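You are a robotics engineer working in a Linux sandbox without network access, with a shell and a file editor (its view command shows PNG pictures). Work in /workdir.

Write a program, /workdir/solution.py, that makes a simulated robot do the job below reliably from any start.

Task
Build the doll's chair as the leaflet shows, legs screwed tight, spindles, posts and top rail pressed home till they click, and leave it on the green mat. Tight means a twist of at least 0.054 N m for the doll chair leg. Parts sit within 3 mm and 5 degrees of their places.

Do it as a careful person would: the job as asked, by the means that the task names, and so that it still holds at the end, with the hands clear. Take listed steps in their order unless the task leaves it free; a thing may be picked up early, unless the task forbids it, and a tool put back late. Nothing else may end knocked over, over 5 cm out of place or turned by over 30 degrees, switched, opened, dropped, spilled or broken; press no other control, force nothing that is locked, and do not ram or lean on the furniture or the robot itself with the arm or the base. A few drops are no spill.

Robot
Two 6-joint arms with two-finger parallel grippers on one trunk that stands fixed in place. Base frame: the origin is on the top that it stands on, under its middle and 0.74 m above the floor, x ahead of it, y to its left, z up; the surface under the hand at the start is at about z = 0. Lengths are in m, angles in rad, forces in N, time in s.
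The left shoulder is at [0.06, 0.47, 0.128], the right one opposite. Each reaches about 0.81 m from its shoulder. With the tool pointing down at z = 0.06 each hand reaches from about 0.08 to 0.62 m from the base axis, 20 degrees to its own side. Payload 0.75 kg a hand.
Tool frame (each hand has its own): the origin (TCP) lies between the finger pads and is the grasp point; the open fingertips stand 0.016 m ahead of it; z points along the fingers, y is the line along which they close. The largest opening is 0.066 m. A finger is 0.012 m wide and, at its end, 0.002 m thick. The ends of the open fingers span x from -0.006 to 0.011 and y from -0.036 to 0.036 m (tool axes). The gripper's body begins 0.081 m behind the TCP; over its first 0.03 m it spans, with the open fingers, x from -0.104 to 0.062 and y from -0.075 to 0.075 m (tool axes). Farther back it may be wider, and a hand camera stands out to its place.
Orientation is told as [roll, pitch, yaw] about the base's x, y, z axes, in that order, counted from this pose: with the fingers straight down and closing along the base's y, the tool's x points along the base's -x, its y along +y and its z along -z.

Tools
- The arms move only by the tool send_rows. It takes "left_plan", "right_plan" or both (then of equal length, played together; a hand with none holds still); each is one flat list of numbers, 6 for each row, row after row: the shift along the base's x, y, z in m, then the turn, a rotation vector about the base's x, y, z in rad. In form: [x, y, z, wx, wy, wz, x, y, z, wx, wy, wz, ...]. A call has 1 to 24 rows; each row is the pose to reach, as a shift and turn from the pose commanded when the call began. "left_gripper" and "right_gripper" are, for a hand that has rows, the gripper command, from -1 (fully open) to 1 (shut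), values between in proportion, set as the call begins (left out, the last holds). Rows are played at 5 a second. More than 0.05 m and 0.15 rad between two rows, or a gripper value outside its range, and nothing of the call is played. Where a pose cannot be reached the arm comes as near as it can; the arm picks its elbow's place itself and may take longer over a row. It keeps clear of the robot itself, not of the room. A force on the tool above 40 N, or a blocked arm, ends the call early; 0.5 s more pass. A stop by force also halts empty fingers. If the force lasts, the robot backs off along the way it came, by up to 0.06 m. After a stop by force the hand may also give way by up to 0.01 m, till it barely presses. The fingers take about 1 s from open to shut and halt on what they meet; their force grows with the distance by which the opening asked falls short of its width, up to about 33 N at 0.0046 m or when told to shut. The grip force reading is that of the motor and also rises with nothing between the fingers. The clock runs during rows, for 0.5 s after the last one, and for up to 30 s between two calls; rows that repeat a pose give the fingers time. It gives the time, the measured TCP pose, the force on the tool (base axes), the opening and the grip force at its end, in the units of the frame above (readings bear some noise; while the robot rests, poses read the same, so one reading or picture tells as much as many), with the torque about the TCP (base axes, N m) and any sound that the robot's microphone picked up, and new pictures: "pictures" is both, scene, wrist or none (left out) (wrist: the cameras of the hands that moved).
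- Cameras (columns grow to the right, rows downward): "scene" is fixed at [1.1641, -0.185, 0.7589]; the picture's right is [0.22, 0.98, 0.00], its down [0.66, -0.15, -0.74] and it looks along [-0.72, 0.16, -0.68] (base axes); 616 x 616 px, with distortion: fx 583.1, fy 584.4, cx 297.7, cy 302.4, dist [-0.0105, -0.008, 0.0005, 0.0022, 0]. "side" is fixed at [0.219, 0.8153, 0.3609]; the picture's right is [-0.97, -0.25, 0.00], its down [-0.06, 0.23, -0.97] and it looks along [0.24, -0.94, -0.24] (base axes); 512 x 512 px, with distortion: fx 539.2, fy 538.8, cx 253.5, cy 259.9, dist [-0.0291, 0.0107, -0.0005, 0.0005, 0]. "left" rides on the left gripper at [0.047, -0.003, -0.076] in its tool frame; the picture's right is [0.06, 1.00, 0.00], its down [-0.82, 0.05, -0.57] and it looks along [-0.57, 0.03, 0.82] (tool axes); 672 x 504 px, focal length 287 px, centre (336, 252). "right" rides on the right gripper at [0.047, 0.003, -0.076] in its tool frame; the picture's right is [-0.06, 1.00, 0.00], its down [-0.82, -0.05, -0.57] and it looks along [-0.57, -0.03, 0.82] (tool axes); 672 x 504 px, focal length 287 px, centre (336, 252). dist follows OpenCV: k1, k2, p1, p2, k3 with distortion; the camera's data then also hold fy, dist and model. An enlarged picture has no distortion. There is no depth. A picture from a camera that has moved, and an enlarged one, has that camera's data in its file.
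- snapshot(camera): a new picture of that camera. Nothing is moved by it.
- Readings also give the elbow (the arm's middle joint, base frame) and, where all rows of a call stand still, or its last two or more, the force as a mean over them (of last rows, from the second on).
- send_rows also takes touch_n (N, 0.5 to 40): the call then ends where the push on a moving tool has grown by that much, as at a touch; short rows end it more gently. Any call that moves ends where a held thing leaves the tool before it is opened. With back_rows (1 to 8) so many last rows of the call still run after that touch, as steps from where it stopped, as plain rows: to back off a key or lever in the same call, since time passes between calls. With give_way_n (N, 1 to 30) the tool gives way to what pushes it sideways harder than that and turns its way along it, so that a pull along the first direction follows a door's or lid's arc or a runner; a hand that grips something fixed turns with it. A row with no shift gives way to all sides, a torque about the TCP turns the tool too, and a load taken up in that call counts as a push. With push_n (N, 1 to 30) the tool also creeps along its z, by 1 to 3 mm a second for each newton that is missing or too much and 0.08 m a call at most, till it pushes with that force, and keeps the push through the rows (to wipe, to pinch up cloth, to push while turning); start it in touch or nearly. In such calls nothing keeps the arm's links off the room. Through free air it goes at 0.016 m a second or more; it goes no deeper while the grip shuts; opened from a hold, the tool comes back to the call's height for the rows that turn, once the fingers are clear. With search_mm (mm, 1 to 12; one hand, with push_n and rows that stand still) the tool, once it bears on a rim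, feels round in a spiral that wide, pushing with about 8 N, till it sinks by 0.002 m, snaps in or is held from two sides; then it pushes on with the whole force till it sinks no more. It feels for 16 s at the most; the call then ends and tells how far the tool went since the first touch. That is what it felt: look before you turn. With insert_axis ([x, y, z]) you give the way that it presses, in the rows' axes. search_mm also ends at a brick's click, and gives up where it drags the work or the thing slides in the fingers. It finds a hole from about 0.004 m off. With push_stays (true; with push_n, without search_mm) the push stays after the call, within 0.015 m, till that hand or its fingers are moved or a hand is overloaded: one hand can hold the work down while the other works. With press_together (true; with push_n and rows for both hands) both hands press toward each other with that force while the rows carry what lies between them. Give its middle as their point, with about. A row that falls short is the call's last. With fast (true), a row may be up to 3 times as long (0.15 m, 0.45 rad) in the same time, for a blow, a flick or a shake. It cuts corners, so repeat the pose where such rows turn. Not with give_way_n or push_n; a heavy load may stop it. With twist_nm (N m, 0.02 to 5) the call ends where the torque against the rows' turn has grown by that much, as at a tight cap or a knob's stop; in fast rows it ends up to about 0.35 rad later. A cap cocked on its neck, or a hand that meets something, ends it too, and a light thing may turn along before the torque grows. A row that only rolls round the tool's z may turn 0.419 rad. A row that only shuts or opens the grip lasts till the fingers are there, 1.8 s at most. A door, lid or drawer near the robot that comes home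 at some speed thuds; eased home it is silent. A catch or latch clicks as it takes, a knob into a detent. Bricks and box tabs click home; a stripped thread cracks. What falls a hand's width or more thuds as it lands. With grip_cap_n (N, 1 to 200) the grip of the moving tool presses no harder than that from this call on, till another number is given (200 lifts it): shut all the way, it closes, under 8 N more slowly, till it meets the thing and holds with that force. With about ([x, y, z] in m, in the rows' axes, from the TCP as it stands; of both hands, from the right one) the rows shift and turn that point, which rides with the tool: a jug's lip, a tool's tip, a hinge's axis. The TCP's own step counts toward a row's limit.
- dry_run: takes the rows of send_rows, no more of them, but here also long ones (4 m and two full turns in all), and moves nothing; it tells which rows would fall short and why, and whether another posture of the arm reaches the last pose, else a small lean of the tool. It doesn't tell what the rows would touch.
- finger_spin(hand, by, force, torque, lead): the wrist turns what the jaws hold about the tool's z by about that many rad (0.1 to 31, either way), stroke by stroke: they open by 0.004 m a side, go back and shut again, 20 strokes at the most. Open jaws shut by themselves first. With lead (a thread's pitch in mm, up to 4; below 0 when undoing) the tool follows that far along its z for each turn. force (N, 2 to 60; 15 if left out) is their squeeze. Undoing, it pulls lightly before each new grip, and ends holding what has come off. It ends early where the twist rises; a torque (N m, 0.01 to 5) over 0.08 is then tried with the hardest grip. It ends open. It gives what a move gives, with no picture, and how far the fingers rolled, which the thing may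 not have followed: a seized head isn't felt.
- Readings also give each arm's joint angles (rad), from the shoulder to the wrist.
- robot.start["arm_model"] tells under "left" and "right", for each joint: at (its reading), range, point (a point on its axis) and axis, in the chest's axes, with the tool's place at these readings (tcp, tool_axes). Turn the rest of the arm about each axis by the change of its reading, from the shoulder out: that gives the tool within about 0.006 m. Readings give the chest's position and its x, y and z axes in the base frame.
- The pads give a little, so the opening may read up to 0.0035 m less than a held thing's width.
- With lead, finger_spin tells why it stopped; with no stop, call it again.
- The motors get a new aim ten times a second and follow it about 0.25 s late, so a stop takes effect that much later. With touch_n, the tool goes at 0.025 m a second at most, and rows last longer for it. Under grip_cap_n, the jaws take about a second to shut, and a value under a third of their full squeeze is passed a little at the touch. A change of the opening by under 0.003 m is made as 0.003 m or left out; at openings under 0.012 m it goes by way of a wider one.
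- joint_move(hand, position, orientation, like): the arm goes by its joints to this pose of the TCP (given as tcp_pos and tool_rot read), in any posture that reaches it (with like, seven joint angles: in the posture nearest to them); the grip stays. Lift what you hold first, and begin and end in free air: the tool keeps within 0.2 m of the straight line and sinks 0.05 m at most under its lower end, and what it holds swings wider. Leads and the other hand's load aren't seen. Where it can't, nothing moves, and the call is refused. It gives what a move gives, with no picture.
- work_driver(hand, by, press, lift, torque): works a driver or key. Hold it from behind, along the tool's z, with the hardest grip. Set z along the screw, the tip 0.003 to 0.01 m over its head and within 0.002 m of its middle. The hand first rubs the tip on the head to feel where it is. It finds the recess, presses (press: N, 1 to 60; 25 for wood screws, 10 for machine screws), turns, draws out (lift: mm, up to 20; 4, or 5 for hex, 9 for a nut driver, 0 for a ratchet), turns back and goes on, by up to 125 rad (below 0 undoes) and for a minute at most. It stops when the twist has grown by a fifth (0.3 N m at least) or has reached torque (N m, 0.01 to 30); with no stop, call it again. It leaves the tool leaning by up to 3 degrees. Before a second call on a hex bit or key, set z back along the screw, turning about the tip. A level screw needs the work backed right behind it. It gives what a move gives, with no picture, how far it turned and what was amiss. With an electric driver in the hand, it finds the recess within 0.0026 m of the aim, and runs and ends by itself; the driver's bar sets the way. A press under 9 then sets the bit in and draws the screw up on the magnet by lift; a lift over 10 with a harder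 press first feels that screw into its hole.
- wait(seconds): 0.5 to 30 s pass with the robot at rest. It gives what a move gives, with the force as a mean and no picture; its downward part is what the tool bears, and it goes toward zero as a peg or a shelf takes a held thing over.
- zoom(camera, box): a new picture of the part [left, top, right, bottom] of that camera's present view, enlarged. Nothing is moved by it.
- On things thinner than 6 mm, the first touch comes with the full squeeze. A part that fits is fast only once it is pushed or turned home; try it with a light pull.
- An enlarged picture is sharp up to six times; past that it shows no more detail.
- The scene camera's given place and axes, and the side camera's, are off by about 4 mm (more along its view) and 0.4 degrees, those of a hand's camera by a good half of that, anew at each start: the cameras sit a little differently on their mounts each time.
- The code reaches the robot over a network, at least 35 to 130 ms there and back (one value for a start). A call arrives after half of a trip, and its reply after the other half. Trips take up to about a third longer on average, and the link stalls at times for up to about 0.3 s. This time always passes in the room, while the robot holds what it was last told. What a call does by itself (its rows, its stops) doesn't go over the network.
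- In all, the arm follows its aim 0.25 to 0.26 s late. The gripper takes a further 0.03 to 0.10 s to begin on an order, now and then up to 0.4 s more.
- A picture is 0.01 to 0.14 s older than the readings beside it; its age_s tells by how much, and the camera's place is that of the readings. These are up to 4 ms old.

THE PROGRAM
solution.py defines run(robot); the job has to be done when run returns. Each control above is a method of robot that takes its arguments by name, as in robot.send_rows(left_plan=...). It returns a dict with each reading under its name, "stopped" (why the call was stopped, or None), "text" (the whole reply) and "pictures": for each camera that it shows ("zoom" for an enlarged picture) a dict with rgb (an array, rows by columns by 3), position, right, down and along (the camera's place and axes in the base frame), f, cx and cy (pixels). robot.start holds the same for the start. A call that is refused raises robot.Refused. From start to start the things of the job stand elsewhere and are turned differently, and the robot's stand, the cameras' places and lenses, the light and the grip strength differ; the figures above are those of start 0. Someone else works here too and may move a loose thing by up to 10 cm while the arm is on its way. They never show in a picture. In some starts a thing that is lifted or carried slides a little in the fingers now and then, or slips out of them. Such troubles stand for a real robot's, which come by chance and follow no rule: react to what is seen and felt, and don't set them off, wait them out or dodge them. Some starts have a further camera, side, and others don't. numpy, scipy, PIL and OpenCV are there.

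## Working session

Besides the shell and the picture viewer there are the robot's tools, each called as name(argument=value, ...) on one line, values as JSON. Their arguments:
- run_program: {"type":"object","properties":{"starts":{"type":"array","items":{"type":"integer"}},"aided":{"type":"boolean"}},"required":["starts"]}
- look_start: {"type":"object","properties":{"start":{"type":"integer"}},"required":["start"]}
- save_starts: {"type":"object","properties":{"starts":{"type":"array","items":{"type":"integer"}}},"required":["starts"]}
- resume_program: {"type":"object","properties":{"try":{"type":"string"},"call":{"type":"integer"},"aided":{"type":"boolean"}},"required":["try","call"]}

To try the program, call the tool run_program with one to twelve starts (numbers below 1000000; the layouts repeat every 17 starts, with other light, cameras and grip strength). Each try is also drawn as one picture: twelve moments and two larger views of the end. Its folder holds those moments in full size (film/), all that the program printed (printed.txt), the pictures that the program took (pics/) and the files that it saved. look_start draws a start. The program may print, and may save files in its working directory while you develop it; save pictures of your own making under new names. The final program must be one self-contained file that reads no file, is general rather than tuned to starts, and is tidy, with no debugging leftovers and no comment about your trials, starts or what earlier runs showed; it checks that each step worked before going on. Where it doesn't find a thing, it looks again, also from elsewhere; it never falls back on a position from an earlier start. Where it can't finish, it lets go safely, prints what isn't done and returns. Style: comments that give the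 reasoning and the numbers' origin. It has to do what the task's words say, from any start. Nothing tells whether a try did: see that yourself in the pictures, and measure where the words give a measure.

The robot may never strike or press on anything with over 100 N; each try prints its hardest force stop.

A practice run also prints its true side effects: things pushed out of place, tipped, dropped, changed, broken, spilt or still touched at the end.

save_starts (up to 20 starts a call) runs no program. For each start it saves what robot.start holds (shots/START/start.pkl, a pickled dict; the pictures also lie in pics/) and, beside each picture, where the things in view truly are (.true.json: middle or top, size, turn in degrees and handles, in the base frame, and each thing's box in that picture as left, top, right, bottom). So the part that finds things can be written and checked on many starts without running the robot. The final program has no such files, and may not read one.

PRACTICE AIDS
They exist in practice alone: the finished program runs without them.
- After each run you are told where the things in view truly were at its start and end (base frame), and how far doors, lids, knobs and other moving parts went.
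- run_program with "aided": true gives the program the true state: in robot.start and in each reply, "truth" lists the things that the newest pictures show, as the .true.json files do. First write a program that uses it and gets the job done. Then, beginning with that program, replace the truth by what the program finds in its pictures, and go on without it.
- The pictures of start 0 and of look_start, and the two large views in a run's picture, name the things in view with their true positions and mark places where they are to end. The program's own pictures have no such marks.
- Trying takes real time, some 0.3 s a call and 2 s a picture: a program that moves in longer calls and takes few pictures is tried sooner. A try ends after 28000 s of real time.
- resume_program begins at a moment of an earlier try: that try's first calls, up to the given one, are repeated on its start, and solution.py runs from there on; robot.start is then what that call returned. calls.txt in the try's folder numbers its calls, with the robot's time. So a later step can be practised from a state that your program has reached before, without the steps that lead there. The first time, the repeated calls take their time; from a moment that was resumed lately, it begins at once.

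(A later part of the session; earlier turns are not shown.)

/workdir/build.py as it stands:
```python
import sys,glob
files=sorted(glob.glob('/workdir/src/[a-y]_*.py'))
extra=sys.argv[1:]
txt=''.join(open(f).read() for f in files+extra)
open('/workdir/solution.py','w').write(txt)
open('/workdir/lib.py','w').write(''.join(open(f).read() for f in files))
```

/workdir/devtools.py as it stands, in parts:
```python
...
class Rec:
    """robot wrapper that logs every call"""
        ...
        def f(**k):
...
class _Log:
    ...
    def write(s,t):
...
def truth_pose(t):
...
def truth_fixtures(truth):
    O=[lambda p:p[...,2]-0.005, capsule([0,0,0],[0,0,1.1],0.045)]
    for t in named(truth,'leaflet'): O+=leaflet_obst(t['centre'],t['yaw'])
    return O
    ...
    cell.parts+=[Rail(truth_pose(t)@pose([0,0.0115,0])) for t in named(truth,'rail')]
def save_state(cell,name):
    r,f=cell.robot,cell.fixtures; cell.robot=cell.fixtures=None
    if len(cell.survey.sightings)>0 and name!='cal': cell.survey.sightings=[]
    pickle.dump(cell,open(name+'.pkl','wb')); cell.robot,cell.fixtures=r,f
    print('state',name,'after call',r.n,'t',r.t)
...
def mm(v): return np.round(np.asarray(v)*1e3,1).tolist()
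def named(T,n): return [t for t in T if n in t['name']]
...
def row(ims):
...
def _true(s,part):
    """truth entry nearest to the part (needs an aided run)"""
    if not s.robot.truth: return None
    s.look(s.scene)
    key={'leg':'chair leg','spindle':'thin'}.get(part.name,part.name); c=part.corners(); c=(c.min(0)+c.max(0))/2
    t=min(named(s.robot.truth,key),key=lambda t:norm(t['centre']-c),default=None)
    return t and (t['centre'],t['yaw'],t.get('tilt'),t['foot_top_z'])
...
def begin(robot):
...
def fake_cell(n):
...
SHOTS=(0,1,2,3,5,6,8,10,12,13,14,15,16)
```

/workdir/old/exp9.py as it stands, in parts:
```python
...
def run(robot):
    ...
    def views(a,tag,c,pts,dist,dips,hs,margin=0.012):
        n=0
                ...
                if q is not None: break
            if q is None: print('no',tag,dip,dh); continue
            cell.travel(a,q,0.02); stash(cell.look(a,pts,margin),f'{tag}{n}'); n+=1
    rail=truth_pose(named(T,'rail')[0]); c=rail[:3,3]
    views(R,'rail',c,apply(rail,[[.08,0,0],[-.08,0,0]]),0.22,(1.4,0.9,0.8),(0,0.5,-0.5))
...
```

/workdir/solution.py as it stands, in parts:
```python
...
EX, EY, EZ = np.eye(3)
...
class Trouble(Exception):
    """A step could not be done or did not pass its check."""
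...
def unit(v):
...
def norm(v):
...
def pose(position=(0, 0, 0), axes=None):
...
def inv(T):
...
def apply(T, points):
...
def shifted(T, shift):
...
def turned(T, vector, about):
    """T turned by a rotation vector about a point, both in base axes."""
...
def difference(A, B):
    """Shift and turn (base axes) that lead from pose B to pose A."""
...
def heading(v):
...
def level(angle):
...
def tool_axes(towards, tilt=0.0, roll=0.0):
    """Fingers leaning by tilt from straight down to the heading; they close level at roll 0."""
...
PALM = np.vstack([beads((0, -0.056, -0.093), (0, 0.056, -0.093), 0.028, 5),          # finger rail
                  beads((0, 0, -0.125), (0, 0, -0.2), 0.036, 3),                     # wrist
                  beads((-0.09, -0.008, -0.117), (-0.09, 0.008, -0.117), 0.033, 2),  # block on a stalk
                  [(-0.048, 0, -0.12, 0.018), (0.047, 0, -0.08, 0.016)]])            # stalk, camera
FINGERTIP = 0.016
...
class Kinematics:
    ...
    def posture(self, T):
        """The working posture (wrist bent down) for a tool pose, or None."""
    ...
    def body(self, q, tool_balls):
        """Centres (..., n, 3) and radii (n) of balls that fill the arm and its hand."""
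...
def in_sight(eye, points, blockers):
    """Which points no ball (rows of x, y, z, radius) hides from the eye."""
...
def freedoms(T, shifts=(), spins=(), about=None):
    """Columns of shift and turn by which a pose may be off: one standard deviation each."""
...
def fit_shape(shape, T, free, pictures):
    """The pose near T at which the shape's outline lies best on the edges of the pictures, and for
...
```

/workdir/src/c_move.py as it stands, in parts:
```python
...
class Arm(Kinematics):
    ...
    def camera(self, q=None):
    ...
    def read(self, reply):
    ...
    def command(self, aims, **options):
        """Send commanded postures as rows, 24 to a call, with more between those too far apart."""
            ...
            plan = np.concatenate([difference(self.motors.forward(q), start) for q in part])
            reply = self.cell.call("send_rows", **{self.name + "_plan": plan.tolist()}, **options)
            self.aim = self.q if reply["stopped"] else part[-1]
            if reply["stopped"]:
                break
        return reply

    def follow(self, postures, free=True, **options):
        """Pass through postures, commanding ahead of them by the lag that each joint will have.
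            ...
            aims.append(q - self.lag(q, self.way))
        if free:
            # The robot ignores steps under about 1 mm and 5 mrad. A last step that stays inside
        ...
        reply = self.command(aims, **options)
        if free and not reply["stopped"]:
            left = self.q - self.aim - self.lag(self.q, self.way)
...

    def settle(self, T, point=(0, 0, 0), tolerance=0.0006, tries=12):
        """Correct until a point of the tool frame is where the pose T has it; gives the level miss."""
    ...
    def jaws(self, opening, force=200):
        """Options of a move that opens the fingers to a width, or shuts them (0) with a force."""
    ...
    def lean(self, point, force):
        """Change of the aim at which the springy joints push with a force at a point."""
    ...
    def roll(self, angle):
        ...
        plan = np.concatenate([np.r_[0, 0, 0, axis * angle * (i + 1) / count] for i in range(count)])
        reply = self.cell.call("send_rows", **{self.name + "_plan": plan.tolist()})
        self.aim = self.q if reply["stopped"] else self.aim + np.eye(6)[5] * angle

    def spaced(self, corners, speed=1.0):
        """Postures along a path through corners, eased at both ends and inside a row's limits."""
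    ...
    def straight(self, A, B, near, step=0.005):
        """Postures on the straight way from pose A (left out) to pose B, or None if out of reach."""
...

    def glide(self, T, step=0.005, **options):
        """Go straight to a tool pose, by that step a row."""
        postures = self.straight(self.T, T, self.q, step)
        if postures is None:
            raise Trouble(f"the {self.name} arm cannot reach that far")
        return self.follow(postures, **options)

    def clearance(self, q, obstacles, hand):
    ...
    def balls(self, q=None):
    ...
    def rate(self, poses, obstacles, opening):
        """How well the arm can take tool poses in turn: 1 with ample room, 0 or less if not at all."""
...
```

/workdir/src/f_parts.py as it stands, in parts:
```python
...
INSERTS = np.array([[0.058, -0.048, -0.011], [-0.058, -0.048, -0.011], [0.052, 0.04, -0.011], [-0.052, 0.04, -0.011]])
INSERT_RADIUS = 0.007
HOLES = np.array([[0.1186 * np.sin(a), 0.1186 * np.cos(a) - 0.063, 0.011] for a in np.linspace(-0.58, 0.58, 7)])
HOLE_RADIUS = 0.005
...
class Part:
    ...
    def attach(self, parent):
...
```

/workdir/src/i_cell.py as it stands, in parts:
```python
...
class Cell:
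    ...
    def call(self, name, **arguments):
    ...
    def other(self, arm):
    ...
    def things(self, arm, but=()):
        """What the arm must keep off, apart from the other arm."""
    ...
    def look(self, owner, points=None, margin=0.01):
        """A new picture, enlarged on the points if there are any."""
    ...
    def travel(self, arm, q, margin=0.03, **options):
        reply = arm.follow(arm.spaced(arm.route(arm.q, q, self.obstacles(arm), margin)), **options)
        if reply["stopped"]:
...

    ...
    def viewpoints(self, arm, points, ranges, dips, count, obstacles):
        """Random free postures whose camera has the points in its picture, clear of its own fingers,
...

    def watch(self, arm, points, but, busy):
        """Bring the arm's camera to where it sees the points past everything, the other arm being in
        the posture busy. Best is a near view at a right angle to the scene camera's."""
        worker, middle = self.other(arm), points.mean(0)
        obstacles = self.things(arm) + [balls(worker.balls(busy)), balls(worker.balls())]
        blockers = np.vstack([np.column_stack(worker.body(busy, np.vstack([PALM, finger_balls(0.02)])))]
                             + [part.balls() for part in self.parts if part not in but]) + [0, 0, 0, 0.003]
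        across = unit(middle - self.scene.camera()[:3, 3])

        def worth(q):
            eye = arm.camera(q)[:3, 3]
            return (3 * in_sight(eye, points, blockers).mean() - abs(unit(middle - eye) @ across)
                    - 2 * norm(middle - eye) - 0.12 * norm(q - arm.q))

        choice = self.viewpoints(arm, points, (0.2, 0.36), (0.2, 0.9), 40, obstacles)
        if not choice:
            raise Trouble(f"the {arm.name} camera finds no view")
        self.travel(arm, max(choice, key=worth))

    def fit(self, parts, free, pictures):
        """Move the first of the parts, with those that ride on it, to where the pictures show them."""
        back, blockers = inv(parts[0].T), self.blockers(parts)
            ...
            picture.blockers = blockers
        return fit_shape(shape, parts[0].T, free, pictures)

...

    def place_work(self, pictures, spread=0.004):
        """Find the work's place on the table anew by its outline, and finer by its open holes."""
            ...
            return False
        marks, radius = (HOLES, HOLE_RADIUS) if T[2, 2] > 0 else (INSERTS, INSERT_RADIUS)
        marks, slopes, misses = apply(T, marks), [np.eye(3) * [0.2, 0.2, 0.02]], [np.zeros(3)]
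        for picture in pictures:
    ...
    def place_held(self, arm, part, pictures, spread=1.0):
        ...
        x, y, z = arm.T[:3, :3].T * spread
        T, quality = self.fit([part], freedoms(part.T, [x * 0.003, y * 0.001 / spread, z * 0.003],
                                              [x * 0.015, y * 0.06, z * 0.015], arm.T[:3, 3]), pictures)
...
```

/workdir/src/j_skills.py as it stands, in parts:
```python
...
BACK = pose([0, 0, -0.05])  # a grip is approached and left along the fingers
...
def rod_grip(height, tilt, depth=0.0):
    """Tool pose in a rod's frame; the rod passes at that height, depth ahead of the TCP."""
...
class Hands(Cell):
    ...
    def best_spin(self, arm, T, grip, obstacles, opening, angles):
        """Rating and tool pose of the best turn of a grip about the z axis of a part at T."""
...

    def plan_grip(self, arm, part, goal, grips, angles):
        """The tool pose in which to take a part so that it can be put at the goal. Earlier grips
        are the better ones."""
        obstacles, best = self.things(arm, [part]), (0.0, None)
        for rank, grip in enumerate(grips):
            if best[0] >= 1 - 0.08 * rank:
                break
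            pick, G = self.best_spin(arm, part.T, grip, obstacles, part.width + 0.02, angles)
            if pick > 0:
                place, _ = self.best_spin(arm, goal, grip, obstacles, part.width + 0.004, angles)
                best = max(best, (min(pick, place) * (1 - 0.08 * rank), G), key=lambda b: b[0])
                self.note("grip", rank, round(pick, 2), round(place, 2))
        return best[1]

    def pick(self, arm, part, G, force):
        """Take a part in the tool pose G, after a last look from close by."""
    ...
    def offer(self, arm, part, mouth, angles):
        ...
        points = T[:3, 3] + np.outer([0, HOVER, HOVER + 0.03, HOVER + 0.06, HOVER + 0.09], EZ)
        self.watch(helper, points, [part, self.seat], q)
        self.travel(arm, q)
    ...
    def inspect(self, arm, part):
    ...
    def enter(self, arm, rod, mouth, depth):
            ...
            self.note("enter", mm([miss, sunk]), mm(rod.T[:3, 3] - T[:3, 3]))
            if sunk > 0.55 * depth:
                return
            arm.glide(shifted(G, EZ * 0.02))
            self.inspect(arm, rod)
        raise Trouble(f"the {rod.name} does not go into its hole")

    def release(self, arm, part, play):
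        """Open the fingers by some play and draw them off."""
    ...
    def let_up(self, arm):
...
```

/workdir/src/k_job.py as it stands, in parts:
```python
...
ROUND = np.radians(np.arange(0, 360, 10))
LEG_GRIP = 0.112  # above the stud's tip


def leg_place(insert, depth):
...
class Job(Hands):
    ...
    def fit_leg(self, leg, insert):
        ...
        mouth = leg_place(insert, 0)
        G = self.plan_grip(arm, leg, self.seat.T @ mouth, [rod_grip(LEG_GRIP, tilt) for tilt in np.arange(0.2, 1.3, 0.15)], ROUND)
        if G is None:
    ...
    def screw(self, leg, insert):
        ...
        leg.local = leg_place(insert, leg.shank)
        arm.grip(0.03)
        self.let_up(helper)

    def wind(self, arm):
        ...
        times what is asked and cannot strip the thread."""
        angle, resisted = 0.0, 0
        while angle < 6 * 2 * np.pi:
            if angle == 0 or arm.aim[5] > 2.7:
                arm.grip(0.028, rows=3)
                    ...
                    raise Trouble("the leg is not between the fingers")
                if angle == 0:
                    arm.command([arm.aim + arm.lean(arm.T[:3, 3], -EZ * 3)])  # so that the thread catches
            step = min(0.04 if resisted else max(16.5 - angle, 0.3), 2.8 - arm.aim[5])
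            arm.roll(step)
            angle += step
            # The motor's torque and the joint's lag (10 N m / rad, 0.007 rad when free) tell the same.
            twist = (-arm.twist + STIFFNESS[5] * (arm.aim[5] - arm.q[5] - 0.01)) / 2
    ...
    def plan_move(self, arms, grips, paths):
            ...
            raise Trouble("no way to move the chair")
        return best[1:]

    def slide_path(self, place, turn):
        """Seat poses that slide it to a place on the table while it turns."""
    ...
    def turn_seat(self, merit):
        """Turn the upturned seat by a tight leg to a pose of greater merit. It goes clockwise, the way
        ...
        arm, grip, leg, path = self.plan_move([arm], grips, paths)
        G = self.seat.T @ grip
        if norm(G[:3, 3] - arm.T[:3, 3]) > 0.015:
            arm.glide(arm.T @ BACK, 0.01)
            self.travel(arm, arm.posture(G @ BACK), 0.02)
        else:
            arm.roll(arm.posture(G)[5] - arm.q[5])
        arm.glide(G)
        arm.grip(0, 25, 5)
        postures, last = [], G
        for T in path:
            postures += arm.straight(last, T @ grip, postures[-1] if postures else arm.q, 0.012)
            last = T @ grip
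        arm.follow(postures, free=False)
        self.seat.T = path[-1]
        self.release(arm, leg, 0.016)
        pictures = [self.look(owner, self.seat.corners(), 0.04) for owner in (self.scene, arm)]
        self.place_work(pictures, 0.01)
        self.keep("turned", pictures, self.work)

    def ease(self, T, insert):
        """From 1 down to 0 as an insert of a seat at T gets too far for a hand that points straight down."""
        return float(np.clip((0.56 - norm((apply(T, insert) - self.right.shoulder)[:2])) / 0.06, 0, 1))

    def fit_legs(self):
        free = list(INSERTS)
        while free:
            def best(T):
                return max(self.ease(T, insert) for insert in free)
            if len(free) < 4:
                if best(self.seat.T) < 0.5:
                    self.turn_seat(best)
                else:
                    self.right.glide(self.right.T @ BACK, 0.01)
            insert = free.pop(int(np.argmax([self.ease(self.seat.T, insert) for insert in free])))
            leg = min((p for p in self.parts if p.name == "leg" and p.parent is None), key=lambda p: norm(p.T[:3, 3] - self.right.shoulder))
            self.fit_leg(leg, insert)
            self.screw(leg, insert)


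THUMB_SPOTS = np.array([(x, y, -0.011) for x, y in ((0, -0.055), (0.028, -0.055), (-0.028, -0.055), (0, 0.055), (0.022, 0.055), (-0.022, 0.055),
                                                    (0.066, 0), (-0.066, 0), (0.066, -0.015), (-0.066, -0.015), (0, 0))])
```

View /workdir/view/a.png

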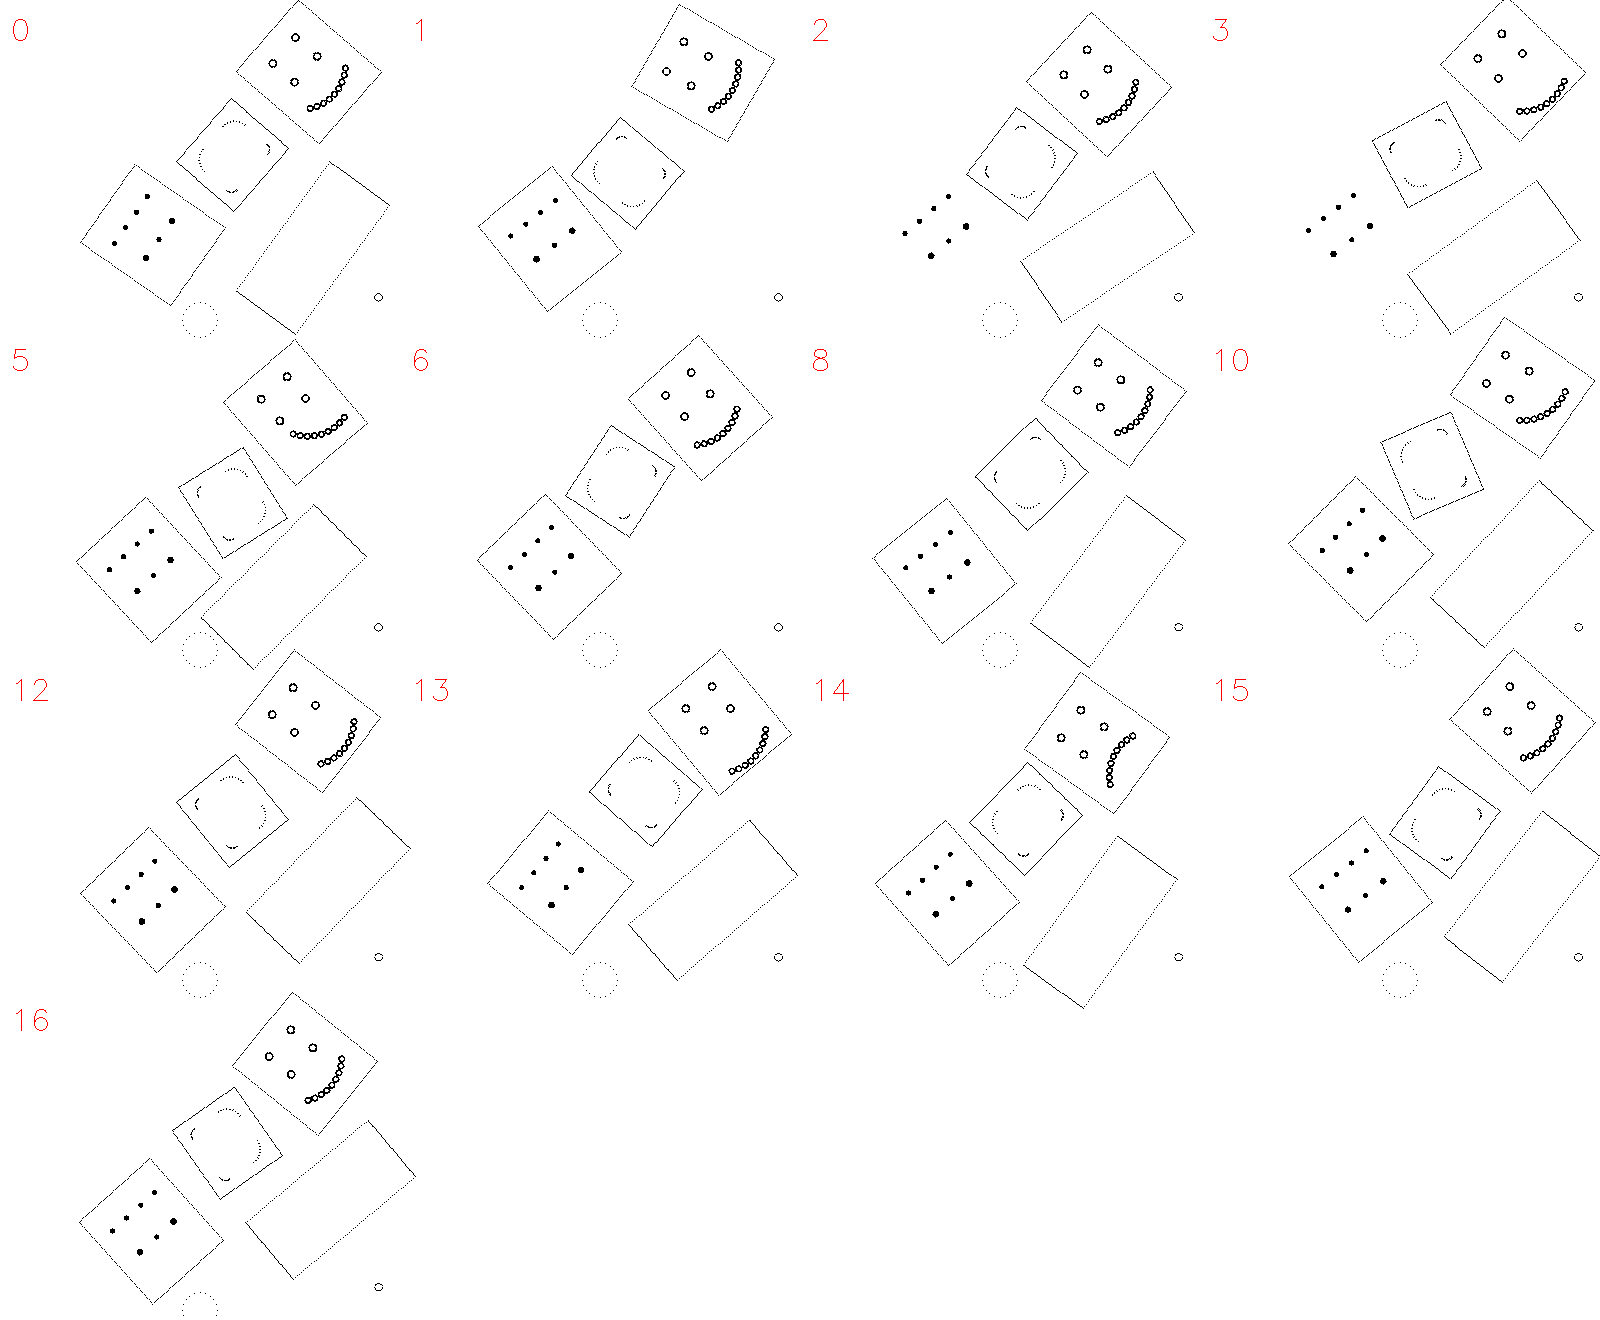

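```bash
cd /workdir && cat >> src/f_parts.py <<'EOF'


class Tray(Part):
    """Frame: origin under its middle; the rack stands toward -y."""
    name, width, half, floor, height = "tray", 0.005, np.array([0.125, 0.145]), 0.006, 0.016

    def obstacle(self):
        back = inv(self.T)

        def distance(p):
            p = apply(back, p)
            outside = (np.abs(p[..., :2]) - self.half).max(-1)
            rim = np.maximum(np.abs(outside + self.width / 2) - self.width / 2, p[..., 2] - self.height)
            return np.minimum(rim, np.maximum(outside, p[..., 2] - self.floor))
        return distance
EOF
python3 - <<'EOF'
p='/workdir/devtools.py'; s=open(p).read()
s=s.replace('''def save_state''','''    legs=named(truth,'chair leg'); g=pose(np.mean([l['centre'] for l in legs],0)*[1,1,0],truth_pose(dict(legs[0],tilt=0))[:3,:3])
    cell.tray=Tray(g@pose([0,.048,0]))
    for p in cell.parts:
        if p.name in('leg','rail'): p.attach(cell.tray)
    cell.parts.append(cell.tray)
def guarded(f):
    def run(robot):
        import traceback
        try: f(Rec(robot))
        except Exception as e: print('FAIL',repr(e)[:200],[f'{t.name}:{t.lineno}' for t in traceback.extract_tb(e.__traceback__)[1:]])
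    return run
def save_state''',1)
s=s.replace("lambda p:p[...,2]-0.005","lambda p:p[...,2]")
open(p,'w').write(s)

p='/workdir/src/i_cell.py'; s=open(p).read()
a=s.index('    def watch('); b=s.index('    def fit(')
s=s[:a]+'''    def watch(self, arm, points, but, busy):
        """Bring the arm's camera to where it sees the points past all but the parts named, and is clear
        of the balls busy. Best is a near view at a right angle to the scene camera's."""
        middle, obstacles = points.mean(0), self.obstacles(arm) + [balls(busy)]
        worker = self.other(arm)
        blockers = np.vstack([busy[:len(worker.body(worker.q, PALM)[1])]] + [part.balls() for part in self.parts if part not in but])
        across = unit(middle - self.scene.camera()[:3, 3])

        def worth(q):
            eye = arm.camera(q)[:3, 3]
            return (3 * in_sight(eye, points, blockers + [0, 0, 0, 0.003]).mean() - abs(unit(middle - eye) @ across)
                    - 2 * norm(middle - eye) - 0.12 * norm(q - arm.q))

        choice = self.viewpoints(arm, points, (0.2, 0.38), (0.2, 0.9), 40, obstacles)
        if not choice:
            raise Trouble(f"the {arm.name} camera finds no view")
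        self.travel(arm, max(choice, key=worth))

'''+s[b:]
s=s.replace('''    def fit(self, parts, free, pictures):
        """Move the first of the parts, with those that ride on it, to where the pictures show them."""''','''    def fit(self, parts, T, free, pictures):
        """The pose near T of the first of the parts, with the others riding on it, and its quality."""''')
s=s.replace("return fit_shape(shape, parts[0].T, free, pictures)","return fit_shape(shape, T, free, pictures)")
s=s.replace("self.fit([part], freedoms(part.T, [x * 0.003","self.fit([part], part.T, freedoms(part.T, [x * 0.003")
a=s.index('    def place_work('); b=s.index("        marks, radius =")
s=s[:a]+'''    def place_work(self, pictures, about=None):
        """Find the work's place on the table anew by its outline, and finer by its open holes. It may
        have swung round a point."""
        seat, best = self.seat, (0.0,)
        for spread, swing in [(0.003, 0), (0.008, 0)] + [(0.008, a) for a in (0.2, -0.2, 0.4, -0.4, 0.6, 0.8)]:
            T = turned(seat.T, EZ * swing, seat.T[:3, 3] if about is None else about)
            T, quality = self.fit(self.work, T, freedoms(T, [EX * spread, EY * spread], [EZ * 10 * spread]), pictures)
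            best = max(best, (quality.mean(), T), key=lambda b: b[0])
            if best[0] > 0.5:
                break
        self.note("work", mm(difference(best[-1], seat.T)), round(best[0], 2), swing)
        if best[0] < 0.38:
            return False
        T = best[1]
'''+s[b:]
s=s.replace('''        marks, radius = (HOLES, HOLE_RADIUS) if T[2, 2] > 0 else (INSERTS, INSERT_RADIUS)
''','''        if abs(T[2, 2]) < 0.9:
            seat.T = T
            return True
        marks, radius = (HOLES, HOLE_RADIUS) if T[2, 2] > 0 else (INSERTS, INSERT_RADIUS)
''')
s=s.replace('''        if reply["stopped"]:
            raise Trouble(f"the {arm.name} arm was stopped on its way: {reply['stopped']}")
''','')
s=s.replace("        reply = arm.follow(arm.spaced(","        if q is None:\n            raise Trouble(f\"the {arm.name} arm cannot reach that far\")\n        arm.follow(arm.spaced(")
open(p,'w').write(s)

p='/workdir/src/c_move.py'; s=open(p).read()
s=s.replace('''            reply = self.cell.call("send_rows", **{self.name + "_plan": plan.tolist()}, **options)
            self.aim = self.q if reply["stopped"] else part[-1]
            if reply["stopped"]:
                break
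        return reply
''','''            reply = self.send(plan, part[-1], **options)
        return reply

    def send(self, plan, aim, **options):
        reply = self.cell.call("send_rows", **{self.name + "_plan": plan.tolist()}, **options)
        self.aim = self.q if reply["stopped"] else aim  # a stop makes the measured pose the commanded one
        if reply["stopped"]:
            raise Trouble(f"the {self.name} arm {reply['stopped']}")
        return reply
''')
s=s.replace('''        reply = self.cell.call("send_rows", **{self.name + "_plan": plan.tolist()})
        self.aim = self.q if reply["stopped"] else self.aim + np.eye(6)[5] * angle
''','''        self.send(plan, self.aim + np.eye(6)[5] * angle)
''')
s=s.replace('''        if free and not reply["stopped"]:''','''        if free:''')
s=s.replace('''    def glide(self, T, step=0.005, **options):
        """Go straight to a tool pose, by that step a row."""
        postures = self.straight(self.T, T, self.q, step)
        if postures is None:
            raise Trouble(f"the {self.name} arm cannot reach that far")
        return self.follow(postures, **options)
''','''    def glide(self, poses, step=0.005, **options):
        """Go straight to a tool pose, or through several, by that step a row."""
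        postures, last = [self.q], self.T
        for T in np.reshape(poses, (-1, 4, 4)):
            more, last = self.straight(last, T, postures[-1], step), T
            if more is None:
                raise Trouble(f"the {self.name} arm cannot reach that far")
            postures += more
        return self.follow(postures[1:], **options)
''')
open(p,'w').write(s)

p='/workdir/src/j_skills.py'; s=open(p).read()
s=s.replace("self.fit([part], freedoms(part.T,","self.fit([part], part.T, freedoms(part.T,")
s=s.replace("self.watch(helper, points, [part, self.seat], q)","self.watch(helper, points, [part, self.seat], arm.balls(q))")
s=s.replace('''            if sunk > 0.55 * depth:
                return
''','''            if sunk > 0.55 * depth:
                self.inspect(arm, rod)
                off = apply(inv(self.seat.T @ mouth), rod.T[:3, 3])
                self.note("entered", mm(off))
                if norm(off[:2]) < 0.003 and off[2] < -0.4 * depth:
                    return
''')
s=s.replace('''        obstacles, best = self.things(arm, [part]), (0.0, None)''','''        obstacles, best = self.things(arm, [part]), (0.0, None)''')
s=s.replace("        return best[1]\n","        return best\n").replace('''"""The tool pose in which to take a part''','''"""Rating and tool pose in which to take a part''')
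open(p,'w').write(s)

p='/workdir/src/k_job.py'; s=open(p).read()
s=s.replace('''        G = self.plan_grip(arm, leg, self.seat.T @ mouth, [rod_grip(LEG_GRIP, tilt) for tilt in np.arange(0.2, 1.3, 0.15)], ROUND)''','''        _, G = self.plan_grip(arm, leg, self.seat.T @ mouth, LEG_GRIPS, ROUND)''')
s=s.replace('''LEG_GRIP = 0.112  # above the stud's tip
''','''LEG_GRIP = 0.112  # above the stud's tip
LEG_GRIPS = [rod_grip(0.116, tilt, 0.003) for tilt in np.arange(0.4, 1.35, 0.15)]
''')
s=s.replace('''        arm.grip(0.03)
        self.let_up(helper)
''','''        arm.grip(0.034)
        self.let_up(helper)
        arm.glide(arm.T @ BACK, 0.01)
''')
s=s.replace('''                if angle == 0:
                    arm.command([arm.aim + arm.lean(arm.T[:3, 3], -EZ * 3)])  # so that the thread catches
''','''                arm.command([arm.aim + (push if angle == 0 else 0)])
''').replace('''        angle, resisted = 0.0, 0
''','''        angle, resisted = 0.0, 0
        push = arm.lean(arm.T[:3, 3], -EZ * 3)  # on the first stroke, so that the thread catches
''').replace('''            angle += step
''','''            if angle == 0:
                arm.command([arm.aim - 2 * push])
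            angle += step
''')
s=s.replace("                arm.command([arm.aim + (push if angle == 0 else 0)])\n","                if angle == 0:\n                    arm.command([arm.aim + push])\n")
a=s.index("        G = self.seat.T @ grip\n"); b=s.index("    def ease(")
s=s[:a]+'''        G = self.seat.T @ grip
        self.stand_by(arm, grip, path)
        self.travel(arm, arm.posture(G @ BACK), 0.02, **arm.jaws(leg.width + 0.02))
        arm.glide(G, 0.008)
        arm.grip(0, 200, 5)
        for _ in range(2):
            grip = inv(self.seat.T) @ arm.T
            arm.glide([shifted(T @ grip, EZ * 0.002) for T in path], 0.012, free=False)
            self.seat.T = path[-1]
            if not self.place_work(self.look_at_work(self.left), arm.T[:3, 3]):
                raise Trouble("the seat is not where it should be")
            # The fingers may have met the leg's corners and gone round to its flats, leaving the seat behind.
            behind = difference(path[-1], self.seat.T)
            path = self.slide_path(path[-1][:3, 3], behind[5])
            if norm(behind[:2]) < 0.008 or arm.posture(path[-1] @ inv(self.seat.T) @ arm.T) is None:
                break
        self.release(arm, leg, 0.018)

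    def look_at_work(self, *arms):
        corners = np.vstack([part.corners() for part in self.work])
        pictures = [self.look(owner, corners, 0.03) for owner in (self.scene,) + arms]
        self.keep("work", pictures, self.work)
        return pictures

    def stand_by(self, arm, grip, path):
        """Bring the other arm to watch while this one moves the work along a path."""
        back = inv(self.seat.T)
        work = [part.balls(T @ back @ part.T) for part in self.work for T in path]
        hand = [arm.balls(arm.posture(T @ grip)) for T in path[::-1] + [self.seat.T]]
        self.watch(self.other(arm), apply(path[-1], INSERTS), self.work, np.vstack(hand + work))

    def draw_tray(self):
        """The leaflet stands under the right upper arm, which comes down on it when it stretches for the
        farthest leg. So the tray is taken by its rim and drawn 3 cm nearer, well within what may be."""
        arm, tray, options = self.right, self.tray, []
        pull = -0.03 * level(heading(tray.T[:3, 3] - arm.shoulder))
        rim = tray.half - tray.width / 2
        spots = [(x, rim[1], 0) for x in np.arange(0.04, 0.11, 0.01)] + [(rim[0], y, np.pi / 2) for y in np.arange(0.09, 0.13, 0.01)]
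        for x, y, angle in spots:
            for half_turn in (0, np.pi):
                G = tray.T @ pose([x, y, tray.floor + 0.003 + FINGERTIP], tool_axes(angle + half_turn))
                lever = abs(np.cross(G[:3, 3] - tray.T[:3, 3], unit(pull))[2])  # would swing the tray
                rating = min(arm.rate([G @ BACK, G], self.things(arm, [tray]), 0.026),
                             arm.rate([G, shifted(G, pull)], self.fixtures, 0.026))
                options.append((rating * (1 - 6 * lever), G))
        rating, G = max(options, key=lambda option: option[0])
        self.note("tray", round(rating, 2), mm(apply(inv(tray.T), G[:3, 3])))
        if rating <= 0:
            raise Trouble("no grip on the tray")
        self.travel(arm, arm.posture(G @ BACK), 0.02, **arm.jaws(0.026))
        arm.glide(shifted(G, EZ * 0.012))
        arm.settle(shifted(G, EZ * 0.006), tolerance=0.002, tries=3)
        arm.glide(G, 0.002)
        arm.grip(0, 20, 6)
        self.note("rim", arm.opening, mm(difference(arm.T, G)[:3]))
        before = arm.T[:3, 3]
        arm.glide(shifted(G, pull), 0.003, free=False)
        tray.T = shifted(tray.T, (arm.T[:3, 3] - before) * [1, 1, 0])
        self.note("drawn", mm(arm.T[:3, 3] - before), self.true(tray))
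        self.release(arm, tray, 0.012)

'''+s[b:]
a=s.index("    def fit_legs("); b=s.index("THUMB_SPOTS = ")
s=s[:a]+'''    def loose(self, kind, arm):
        """Parts of a kind that are not fitted yet, the nearest to the arm first."""
        found = [part for part in self.parts if isinstance(part, kind) and part.parent is not self.seat]
        return sorted(found, key=lambda part: norm(part.T[:3, 3] - arm.shoulder))

    def fit_legs(self):
        arm, free = self.right, list(INSERTS)
        far = self.loose(Leg, arm)[-1]
        if max(self.best_spin(arm, far.T, grip, self.fixtures, 0.03, ROUND)[0] for grip in LEG_GRIPS) < 0.3:
            self.draw_tray()
        while free:
            def best(T):
                return max(self.ease(T, insert) for insert in free)
            if len(free) < 4 and best(self.seat.T) < 0.5:
                self.turn_seat(best)
            insert = free.pop(int(np.argmax([self.ease(self.seat.T, insert) for insert in free])))
            leg = self.loose(Leg, arm)[0]
            self.fit_leg(leg, insert)
            self.screw(leg, insert)


'''+s[b:]
open(p,'w').write(s)
p='/workdir/devtools.py'; s=open(p).read()
s=s.replace("c=part.corners(); c=(c.min(0)+c.max(0))/2","c=part.corners() if part.shape else part.T[None,:3,3]; c=(c.min(0)+c.max(0))/2")
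open(p,'w').write(s)
EOF
cat > e2.py <<'EOF'
import sys; sys.path.insert(0,'/workdir')
from devtools import *
@guarded
def run(robot):
    cell=begin(robot); R=cell.right; save_state(cell,'cal')
    cell.fit_legs(); cell.note(cell.true(cell.seat)); save_state(cell,'legs')
EOF
python3 build.py && cp e2.py solution.py && python3 -c "
from devtools import *
for n in SHOTS:
    c=fake_cell(n); arm=c.right; far=c.loose(Leg,arm)[-1]; r=lambda:round(max(c.best_spin(arm, far.T, grip, c.fixtures, 0.03, ROUND)[0] for grip in LEG_GRIPS),2)
    a=r(); c.tray.T=shifted(c.tray.T,-0.03*level(heading(c.tray.T[:3,3]-arm.shoulder))); print(n,a,r(),end=' | ')
"
```

```text
0 0.14 0.62 | 1 0.9 1.0 | 2 0.29 0.83 | 3 -0.01 0.48 | 5 0.36 0.93 | 6 0.94 1.0 | 8 -0.0 0.44 | 10 -0.25 0.18 | 12 -0.28 0.19 | 13 -0.06 0.41 | 14 0.44 0.92 | 15 -0.11 0.35 | 16 0.15 0.64 | 
```

```bash
cd /workdir && python3 - <<'EOF'
p='/workdir/src/j_skills.py'; s=open(p).read()
a=s.index('    def plan_grip('); b=s.index('    def pick(')
s=s[:a]+'''    def plan_grip(self, arm, part, goal, grips, angles):
        """Rating and tool pose in which to take a part so that it can be put at the goal. Grips are
        tool poses in the part's frame, each with its merit."""
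        obstacles, best = self.things(arm, [part]), (0.0, None)
        for grip, merit in sorted(grips, key=lambda g: -g[1]):
            if merit <= best[0]:
                break
            pick, G = self.best_spin(arm, part.T, grip, obstacles, part.width + 0.02, angles)
            if pick * merit > best[0]:
                place, _ = self.best_spin(arm, goal, grip, obstacles, part.width + 0.004, angles)
                best = max(best, (min(pick, place) * merit, G), key=lambda b: b[0])
                self.note("grip", round(merit, 2), round(pick, 2), round(place, 2))
        return best

'''+s[b:]
open(p,'w').write(s)
p='/workdir/src/k_job.py'; s=open(p).read()
s=s.replace('''LEG_GRIPS = [rod_grip(0.116, tilt, 0.003) for tilt in np.arange(0.4, 1.35, 0.15)]''','''LEG_GRIPS = [(rod_grip(height, tilt, depth), merit - 0.1 * tilt) for tilt in np.arange(0.4, 1.35, 0.15)
             for height, depth, merit in ((0.114, 0.002, 1), (0.122, 0.007, 0.7))]  # the second reaches farther''')
s=s.replace("0.03, ROUND)[0] for grip in LEG_GRIPS) < 0.3","0.03, ROUND)[0] * merit for grip, merit in LEG_GRIPS) < 0.3")
s=s.replace("pull = -0.03 * level","pull = -0.034 * level")
open(p,'w').write(s)
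EOF
python3 build.py && cp e2.py solution.py
```

```text
(no output)
```

run_program(starts=[3,0,10], aided=true)

```text
start 3: the program ran to its end; ended at 444 s after 236 calls; force stops 0; side effects: doll seat is still touched; picture: runs/021_start3/film.png
truly, at the start (base frame, m): green mat top [0.435, -0.071, 0.005], turned -62.0 degrees; doll chair seat middle [0.435, -0.071, 0.016], turned -62.0 degrees; doll chair leg middle [0.753, -0.268, 0.074], turned 136.0 degrees; doll chair leg middle [0.688, -0.205, 0.074], turned 136.0 degrees; doll chair leg middle [0.701, -0.322, 0.074], turned 136.0 degrees; doll chair leg middle [0.636, -0.259, 0.074], turned 136.0 degrees; corner post middle [0.247, 0.079, 0.069], turned 128.0 degrees; thin spindle middle [0.328, 0.122, 0.069], turned 128.0 degrees; thin spindle middle [0.297, 0.162, 0.069], turned 128.0 degrees; thin spindle middle [0.211, 0.127, 0.069], turned 128.0 degrees; thin spindle middle [0.267, 0.202, 0.069], turned 128.0 degrees; thin spindle middle [0.236, 0.241, 0.069], turned 128.0 degrees; corner post middle [0.174, 0.175, 0.069], turned 128.0 degrees; top rail middle [0.579, -0.38, 0.021], turned 124.0 degrees; leaflet middle [0.165, -0.247, 0.133], turned 126.0 degrees; green mat middle [0.435, -0.071, 0.003], turned -62.0 degrees
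truly, at the end (base frame, m): green mat top [0.436, -0.071, 0.005], turned -62.0 degrees; doll chair seat middle [0.426, -0.062, 0.016], turned -113.0 degrees; doll chair leg middle [0.72, -0.278, 0.074], turned 136.0 degrees; doll chair leg middle [0.654, -0.216, 0.074], turned 136.0 degrees; doll chair leg middle [0.448, -0.134, 0.086], turned 130.0 degrees; doll chair leg middle [0.369, -0.095, 0.086], turned 44.0 degrees; corner post middle [0.247, 0.079, 0.069], turned 128.0 degrees; thin spindle middle [0.328, 0.122, 0.069], turned 128.0 degrees; thin spindle middle [0.297, 0.162, 0.069], turned 128.0 degrees; thin spindle middle [0.211, 0.127, 0.069], turned 128.0 degrees; thin spindle middle [0.267, 0.202, 0.069], turned 128.0 degrees; thin spindle middle [0.236, 0.241, 0.069], turned 128.0 degrees; corner post middle [0.174, 0.175, 0.069], turned 128.0 degrees; top rail middle [0.555, -0.325, 0.021], turned 124.0 degrees; green mat middle [0.436, -0.071, 0.003], turned -62.0 degrees; spindle tray middle [0.227, 0.139, 0.008], turned 128.0 degrees
state cal after call 53 t 126.1
FAIL Trouble('the right arm stopped in row 1 (right hand): the held thing left the tool; the commanded pose is now the measured one') ['run:6', 'fit_legs:1453', 'screw:1299', 'wind:1322', 'roll:404', 'send:352']

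start 0: the program ran to its end; ended at 384 s after 201 calls; force stops 0; side effects: doll leg2 is still touched; picture: runs/021_start0/film.png
truly, at the start (base frame, m): green mat top [0.434, -0.086, 0.005], turned 139.0 degrees; doll chair seat middle [0.434, -0.086, 0.016], turned 139.0 degrees; doll chair leg middle [0.743, -0.251, 0.074], turned 139.0 degrees; doll chair leg middle [0.675, -0.192, 0.074], turned 139.0 degrees; doll chair leg middle [0.694, -0.308, 0.074], turned 139.0 degrees; doll chair leg middle [0.626, -0.249, 0.074], turned 139.0 degrees; corner post middle [0.261, 0.074, 0.069], turned 145.0 degrees; thin spindle middle [0.325, 0.139, 0.069], turned 145.0 degrees; thin spindle middle [0.284, 0.167, 0.069], turned 145.0 degrees; thin spindle middle [0.212, 0.108, 0.069], turned 145.0 degrees; thin spindle middle [0.243, 0.196, 0.069], turned 145.0 degrees; thin spindle middle [0.202, 0.225, 0.069], turned 145.0 degrees; corner post middle [0.163, 0.142, 0.069], turned 145.0 degrees; top rail middle [0.602, -0.345, 0.021], turned 139.0 degrees; spindle tray middle [0.223, 0.124, 0.008], turned 145.0 degrees; leaflet middle [0.189, -0.297, 0.133], turned 144.0 degrees
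truly, at the end (base frame, m): green mat top [0.434, -0.087, 0.005], turned 139.0 degrees; doll chair seat middle [0.435, -0.094, 0.016], turned 138.0 degrees; doll chair leg middle [0.712, -0.262, 0.074], turned 138.0 degrees; doll chair leg middle [0.644, -0.203, 0.074], turned 138.0 degrees; doll chair leg middle [0.446, -0.168, 0.086], turned 74.0 degrees; doll chair leg middle [0.359, -0.091, 0.086], turned -83.0 degrees; corner post middle [0.261, 0.074, 0.069], turned 145.0 degrees; thin spindle middle [0.325, 0.139, 0.069], turned 145.0 degrees; thin spindle middle [0.284, 0.167, 0.069], turned 145.0 degrees; thin spindle middle [0.212, 0.108, 0.069], turned 145.0 degrees; thin spindle middle [0.243, 0.196, 0.069], turned 145.0 degrees; thin spindle middle [0.202, 0.225, 0.069], turned 145.0 degrees; corner post middle [0.163, 0.142, 0.069], turned 145.0 degrees; top rail middle [0.569, -0.355, 0.021], turned 138.0 degrees; green mat middle [0.434, -0.087, 0.003], turned 139.0 degrees; leg tray middle [0.621, -0.296, 0.008], turned 138.0 degrees
state cal after call 52 t 117.8
FAIL Trouble('the right arm stopped in row 1 (right hand): the held thing left the tool; the commanded pose is now the measured one') ['run:6', 'fit_legs:1453', 'screw:1299', 'wind:1322', 'roll:404', 'send:352']

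start 10: the program ran to its end; ended at 405 s after 225 calls; force stops 0; side effects: none; picture: runs/021_start10/film.png
truly, at the start (base frame, m): green mat top [0.485, -0.085, 0.005], turned -157.0 degrees; doll chair seat middle [0.485, -0.085, 0.016], turned -157.0 degrees; doll chair leg middle [0.776, -0.278, 0.074], turned 145.0 degrees; doll chair leg middle [0.702, -0.227, 0.074], turned 145.0 degrees; doll chair leg middle [0.734, -0.34, 0.074], turned 145.0 degrees; doll chair leg middle [0.66, -0.288, 0.074], turned 145.0 degrees; corner post middle [0.293, 0.046, 0.069], turned 135.0 degrees; thin spindle middle [0.368, 0.099, 0.069], turned 135.0 degrees; thin spindle middle [0.332, 0.134, 0.069], turned 135.0 degrees; thin spindle middle [0.251, 0.088, 0.069], turned 135.0 degrees; thin spindle middle [0.297, 0.17, 0.069], turned 135.0 degrees; thin spindle middle [0.262, 0.205, 0.069], turned 135.0 degrees; corner post middle [0.209, 0.131, 0.069], turned 135.0 degrees; top rail middle [0.632, -0.381, 0.021], turned 122.0 degrees; leaflet middle [0.226, -0.294, 0.133], turned 137.0 degrees; spindle tray middle [0.265, 0.102, 0.008], turned 135.0 degrees
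truly, at the end (base frame, m): green mat top [0.486, -0.084, 0.005], turned -157.0 degrees; doll chair seat middle [0.49, -0.088, 0.016], turned 138.0 degrees; doll chair leg middle [0.744, -0.287, 0.074], turned 145.0 degrees; doll chair leg middle [0.67, -0.235, 0.074], turned 145.0 degrees; doll chair leg middle [0.5, -0.163, 0.086], turned 140.0 degrees; doll chair leg middle [0.415, -0.084, 0.086], turned 33.0 degrees; corner post middle [0.293, 0.046, 0.069], turned 135.0 degrees; thin spindle middle [0.368, 0.099, 0.069], turned 135.0 degrees; thin spindle middle [0.332, 0.134, 0.069], turned 135.0 degrees; thin spindle middle [0.251, 0.088, 0.069], turned 135.0 degrees; thin spindle middle [0.297, 0.17, 0.069], turned 135.0 degrees; thin spindle middle [0.262, 0.205, 0.069], turned 135.0 degrees; corner post middle [0.209, 0.131, 0.069], turned 135.0 degrees; top rail middle [0.599, -0.388, 0.021], turned 121.0 degrees; green mat middle [0.486, -0.084, 0.003], turned -157.0 degrees; spindle tray middle [0.265, 0.102, 0.008], turned 135.0 degrees
state cal after call 55 t 122.8
FAIL Trouble('the right arm stopped in row 1 (right hand): the held thing left the tool; the commanded pose is now the measured one') ['run:6', 'fit_legs:1453', 'screw:1299', 'wind:1322', 'roll:404', 'send:352']
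```

```bash
cd /workdir/runs && for s in 3 0 10; do echo --- $s; grep -v 'wind\|grip\|discs' 021_start$s/notes.txt | cut -c1-130 | sed -n '4,6p'; grep 'wind\|>>\|wound' 021_start$s/notes.txt | cut -d']' -f2 | sed 's/ wind //' | tr '\n' '|' | cut -c1-1100; echo; done; grep -v 'wind\|grip\|discs' 021_start3/notes.txt | cut -c1-130 | tail -24
```

```text
--- 3
[53 126s] tray 0.98 [80.0, 142.5, 25.0]
[60 149s] rim 0.0058 [-0.3, -0.2, 0.3]
[62 152s] drawn [-30.1, -9.0, 0.6] ([0.628, -0.309, 0.008], 136.0, 0, [0.0, 0.015])
5.6 0.01 -0.03 0.0158|11.2 -0.03 -0.0 0.0158|16.5 0.03 0.03 0.0157|16.8 -0.01 -0.03 0.0157|17.1 0.02 -0.01 0.0157|17.4 0.02 0.02 0.0157|17.7 0.04 0.02 0.0157|18.0 0.06 0.03 0.0157|18.3 0.0 -0.01 0.0157|18.6 0.08 0.06 0.0157|18.9 0.09 0.07 0.0157|19.2 0.16 0.14 0.0162|19.24 0.22 0.18 0.0162|19.28 0.2 0.19 0.0163| wound [0.9, -1.1, 1.1|5.6 -0.01 -0.05 0.0158|11.2 0.05 -0.0 0.0158|16.5 0.01 0.0 0.0158|16.8 0.05 0.02 0.0158|17.1 0.0 -0.01 0.0157|17.4 -0.01 -0.02 0.0157|17.7 0.05 0.01 0.0157|18.0 0.07 0.02 0.0157|18.3 0.01 0.0 0.0157|18.6 0.01 -0.01 0.0157|18.9 0.09 0.06 0.0158|19.2 0.1 0.09 0.0157|19.5 0.05 0.02 0.0158|19.8 0.1 0.07 0.015|20.1 0.02 -0.04 0.013|20.4 0.04 0.0 0.0112|20.7 0.05 -0.02 0.009|21.0 0.06 -0.02 0.0066|21.3 0.08 0.05 0.0051||

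--- 0
[52 118s] tray 0.9 [70.0, 142.5, 25.0]
[59 140s] rim 0.0058 [-0.1, -0.1, -1.8]
[61 144s] drawn [-32.1, -8.6, 0.5] ([0.621, -0.296, 0.008], 138.0, 0, [0.0, 0.015])
5.6 -0.02 -0.06 0.0158|11.2 0.01 0.01 0.016|16.5 0.02 -0.01 0.016|16.8 0.04 -0.01 0.016|17.1 0.02 -0.02 0.0164|17.4 0.03 -0.02 0.0164|17.7 0.01 -0.0 0.0164|18.0 0.0 -0.0 0.0164|18.3 0.02 -0.02 0.0164|18.6 0.07 0.05 0.0164|18.9 0.06 0.04 0.016|19.2 0.12 0.1 0.0156|19.24 0.15 0.11 0.0156|19.28 0.18 0.17 0.0158| wound [-0.0, -0.9, -2.7|5.6 0.02 -0.01 0.0164|11.2 -0.01 -0.0 0.0156|16.5 0.04 -0.01 0.014|16.8 0.01 -0.01 0.014|17.1 0.03 0.01 0.014|17.4 0.03 0.02 0.014|17.7 0.05 0.02 0.014|18.0 0.03 0.0 0.014|18.3 0.06 0.01 0.014|18.6 -0.0 -0.0 0.014|18.9 -0.01 -0.03 0.014|19.2 -0.0 0.0 0.0138|19.5 -0.02 -0.04 0.0138|19.8 0.0 -0.01 0.0136|20.1 0.03 0.02 0.0136|20.4 0.12 0.04 0.0122|20.7 0.16 0.13 0.0122|20.74 0.19 0.15 0.0122|20.78 0.07 0.05 0.012|21.08 0.03 -0.03 0.009|21.38 0.09 0.06 0.007||

--- 10
[55 123s] tray 0.95 [122.5, 130.0, 25.0]
[61 141s] rim 0.0058 [-0.1, -0.1, -1.8]
[63 144s] drawn [-32.0, -7.8, 2.1] ([0.658, -0.33, 0.008], 145.0, 0, [0.0, 0.017])
5.6 0.0 -0.03 0.0167|11.2 0.01 0.01 0.016|16.5 -0.0 -0.0 0.0158|16.8 0.02 0.02 0.0158|17.1 -0.02 -0.03 0.0158|17.4 0.05 0.01 0.0158|17.7 0.01 -0.01 0.0158|18.0 0.01 0.0 0.0158|18.3 0.05 0.0 0.0158|18.6 0.08 0.04 0.0158|18.9 0.09 0.06 0.0157|19.2 0.14 0.1 0.0166|19.24 0.18 0.15 0.0167|19.28 0.18 0.15 0.0167| wound [-1.6, -1.4, -2.8|5.6 0.03 -0.01 0.0162|11.2 0.0 -0.01 0.0158|16.5 -0.02 -0.03 0.0158|16.8 0.0 -0.02 0.0158|17.1 0.03 0.01 0.0157|17.4 0.04 0.0 0.0157|17.7 0.04 0.02 0.0157|18.0 0.04 0.01 0.0157|18.3 0.04 0.01 0.0157|18.6 0.06 0.03 0.0157|18.9 0.11 0.09 0.0158|18.94 0.09 0.07 0.0157|19.24 0.16 0.14 0.016|19.28 -0.0 -0.03 0.016|19.58 0.14 0.12 0.0149|19.62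 0.16 0.1 0.0148|19.66 0.09 0.08 0.0146|19.96 -0.06 -0.12 0.0121|20.26 0.06 0.01 0.0095|20.56 0.01 -0.03 0.0083|20.86 0.06 0.03 0.0056||

[92 198s] held [-0.8, 0.2, 0.2, 2.7, 13.4, 7.0] [0.73 0.65 0.58]
[100 210s] enter [0.6, 3.6] [0.2, 0.1, -3.6]
[102 210s] work [-0.3, -0.2, 0.0, 0.0, 0.0, 0.7] 0.53 0
[103 210s] held [-0.7, -0.3, -1.0, 5.9, 8.4, -0.8] [0.68 0.62 0.62]
[103 210s] entered [-0.3, -0.3, -4.6]
[106 220s] hold 0.91 [473.7, -20.4, 27.0]
[111 228s] held down [2.1, -1.4, 1.0]
[113 228s] work [0.1, 0.1, 0.0, 0.0, 0.0, 1.4] 0.61 0
[149 289s] wound [0.9, -1.1, 1.1] ([0.426, -0.136, 0.087], 94.0, 180, [0.021, 0.153])
[152 295s] move 0.96
[159 311s] work [-10.5, 22.1, 0.0, 0.0, 0.0, 441.4] 0.63 0.2
[162 315s] work [-12.2, 16.8, 0.0, -0.0, 0.0, 375.7] 0.66 0.2
[169 333s] pick [-0.2, -0.4, -1.9, 0.9, 0.5, 0.0] [0.65 0.47]
[171 339s] opening 0.0163
[176 348s] work [0.1, -0.1, 0.0, 0.0, -0.0, -2.0] 0.54 0
[177 348s] held [1.1, 0.1, 1.5, -3.4, -13.0, -11.3] [0.55 0.66 0.63]
[185 361s] enter [0.3, 4.4] [2.3, 0.4, -4.4]
[187 361s] work [0.1, -0.3, 0.0, 0.0, 0.0, -5.7] 0.57 0
[188 361s] held [-1.8, -0.8, -0.0, -3.9, 12.9, 25.9] [0.62 0.66 0.61]
[188 361s] entered [-0.2, 0.9, -4.4]
[191 369s] hold 0.94 [460.3, 1.9, 27.0]
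[195 378s] held down [0.5, 0.0, 0.9]
[197 378s] work [0.3, 0.1, 0.0, 0.0, 0.0, 1.8] 0.59 0
   >> 236 send_rows ['stopped in row 1 (right hand): the held thing left the tool; the commanded pose is now the measured one']
```

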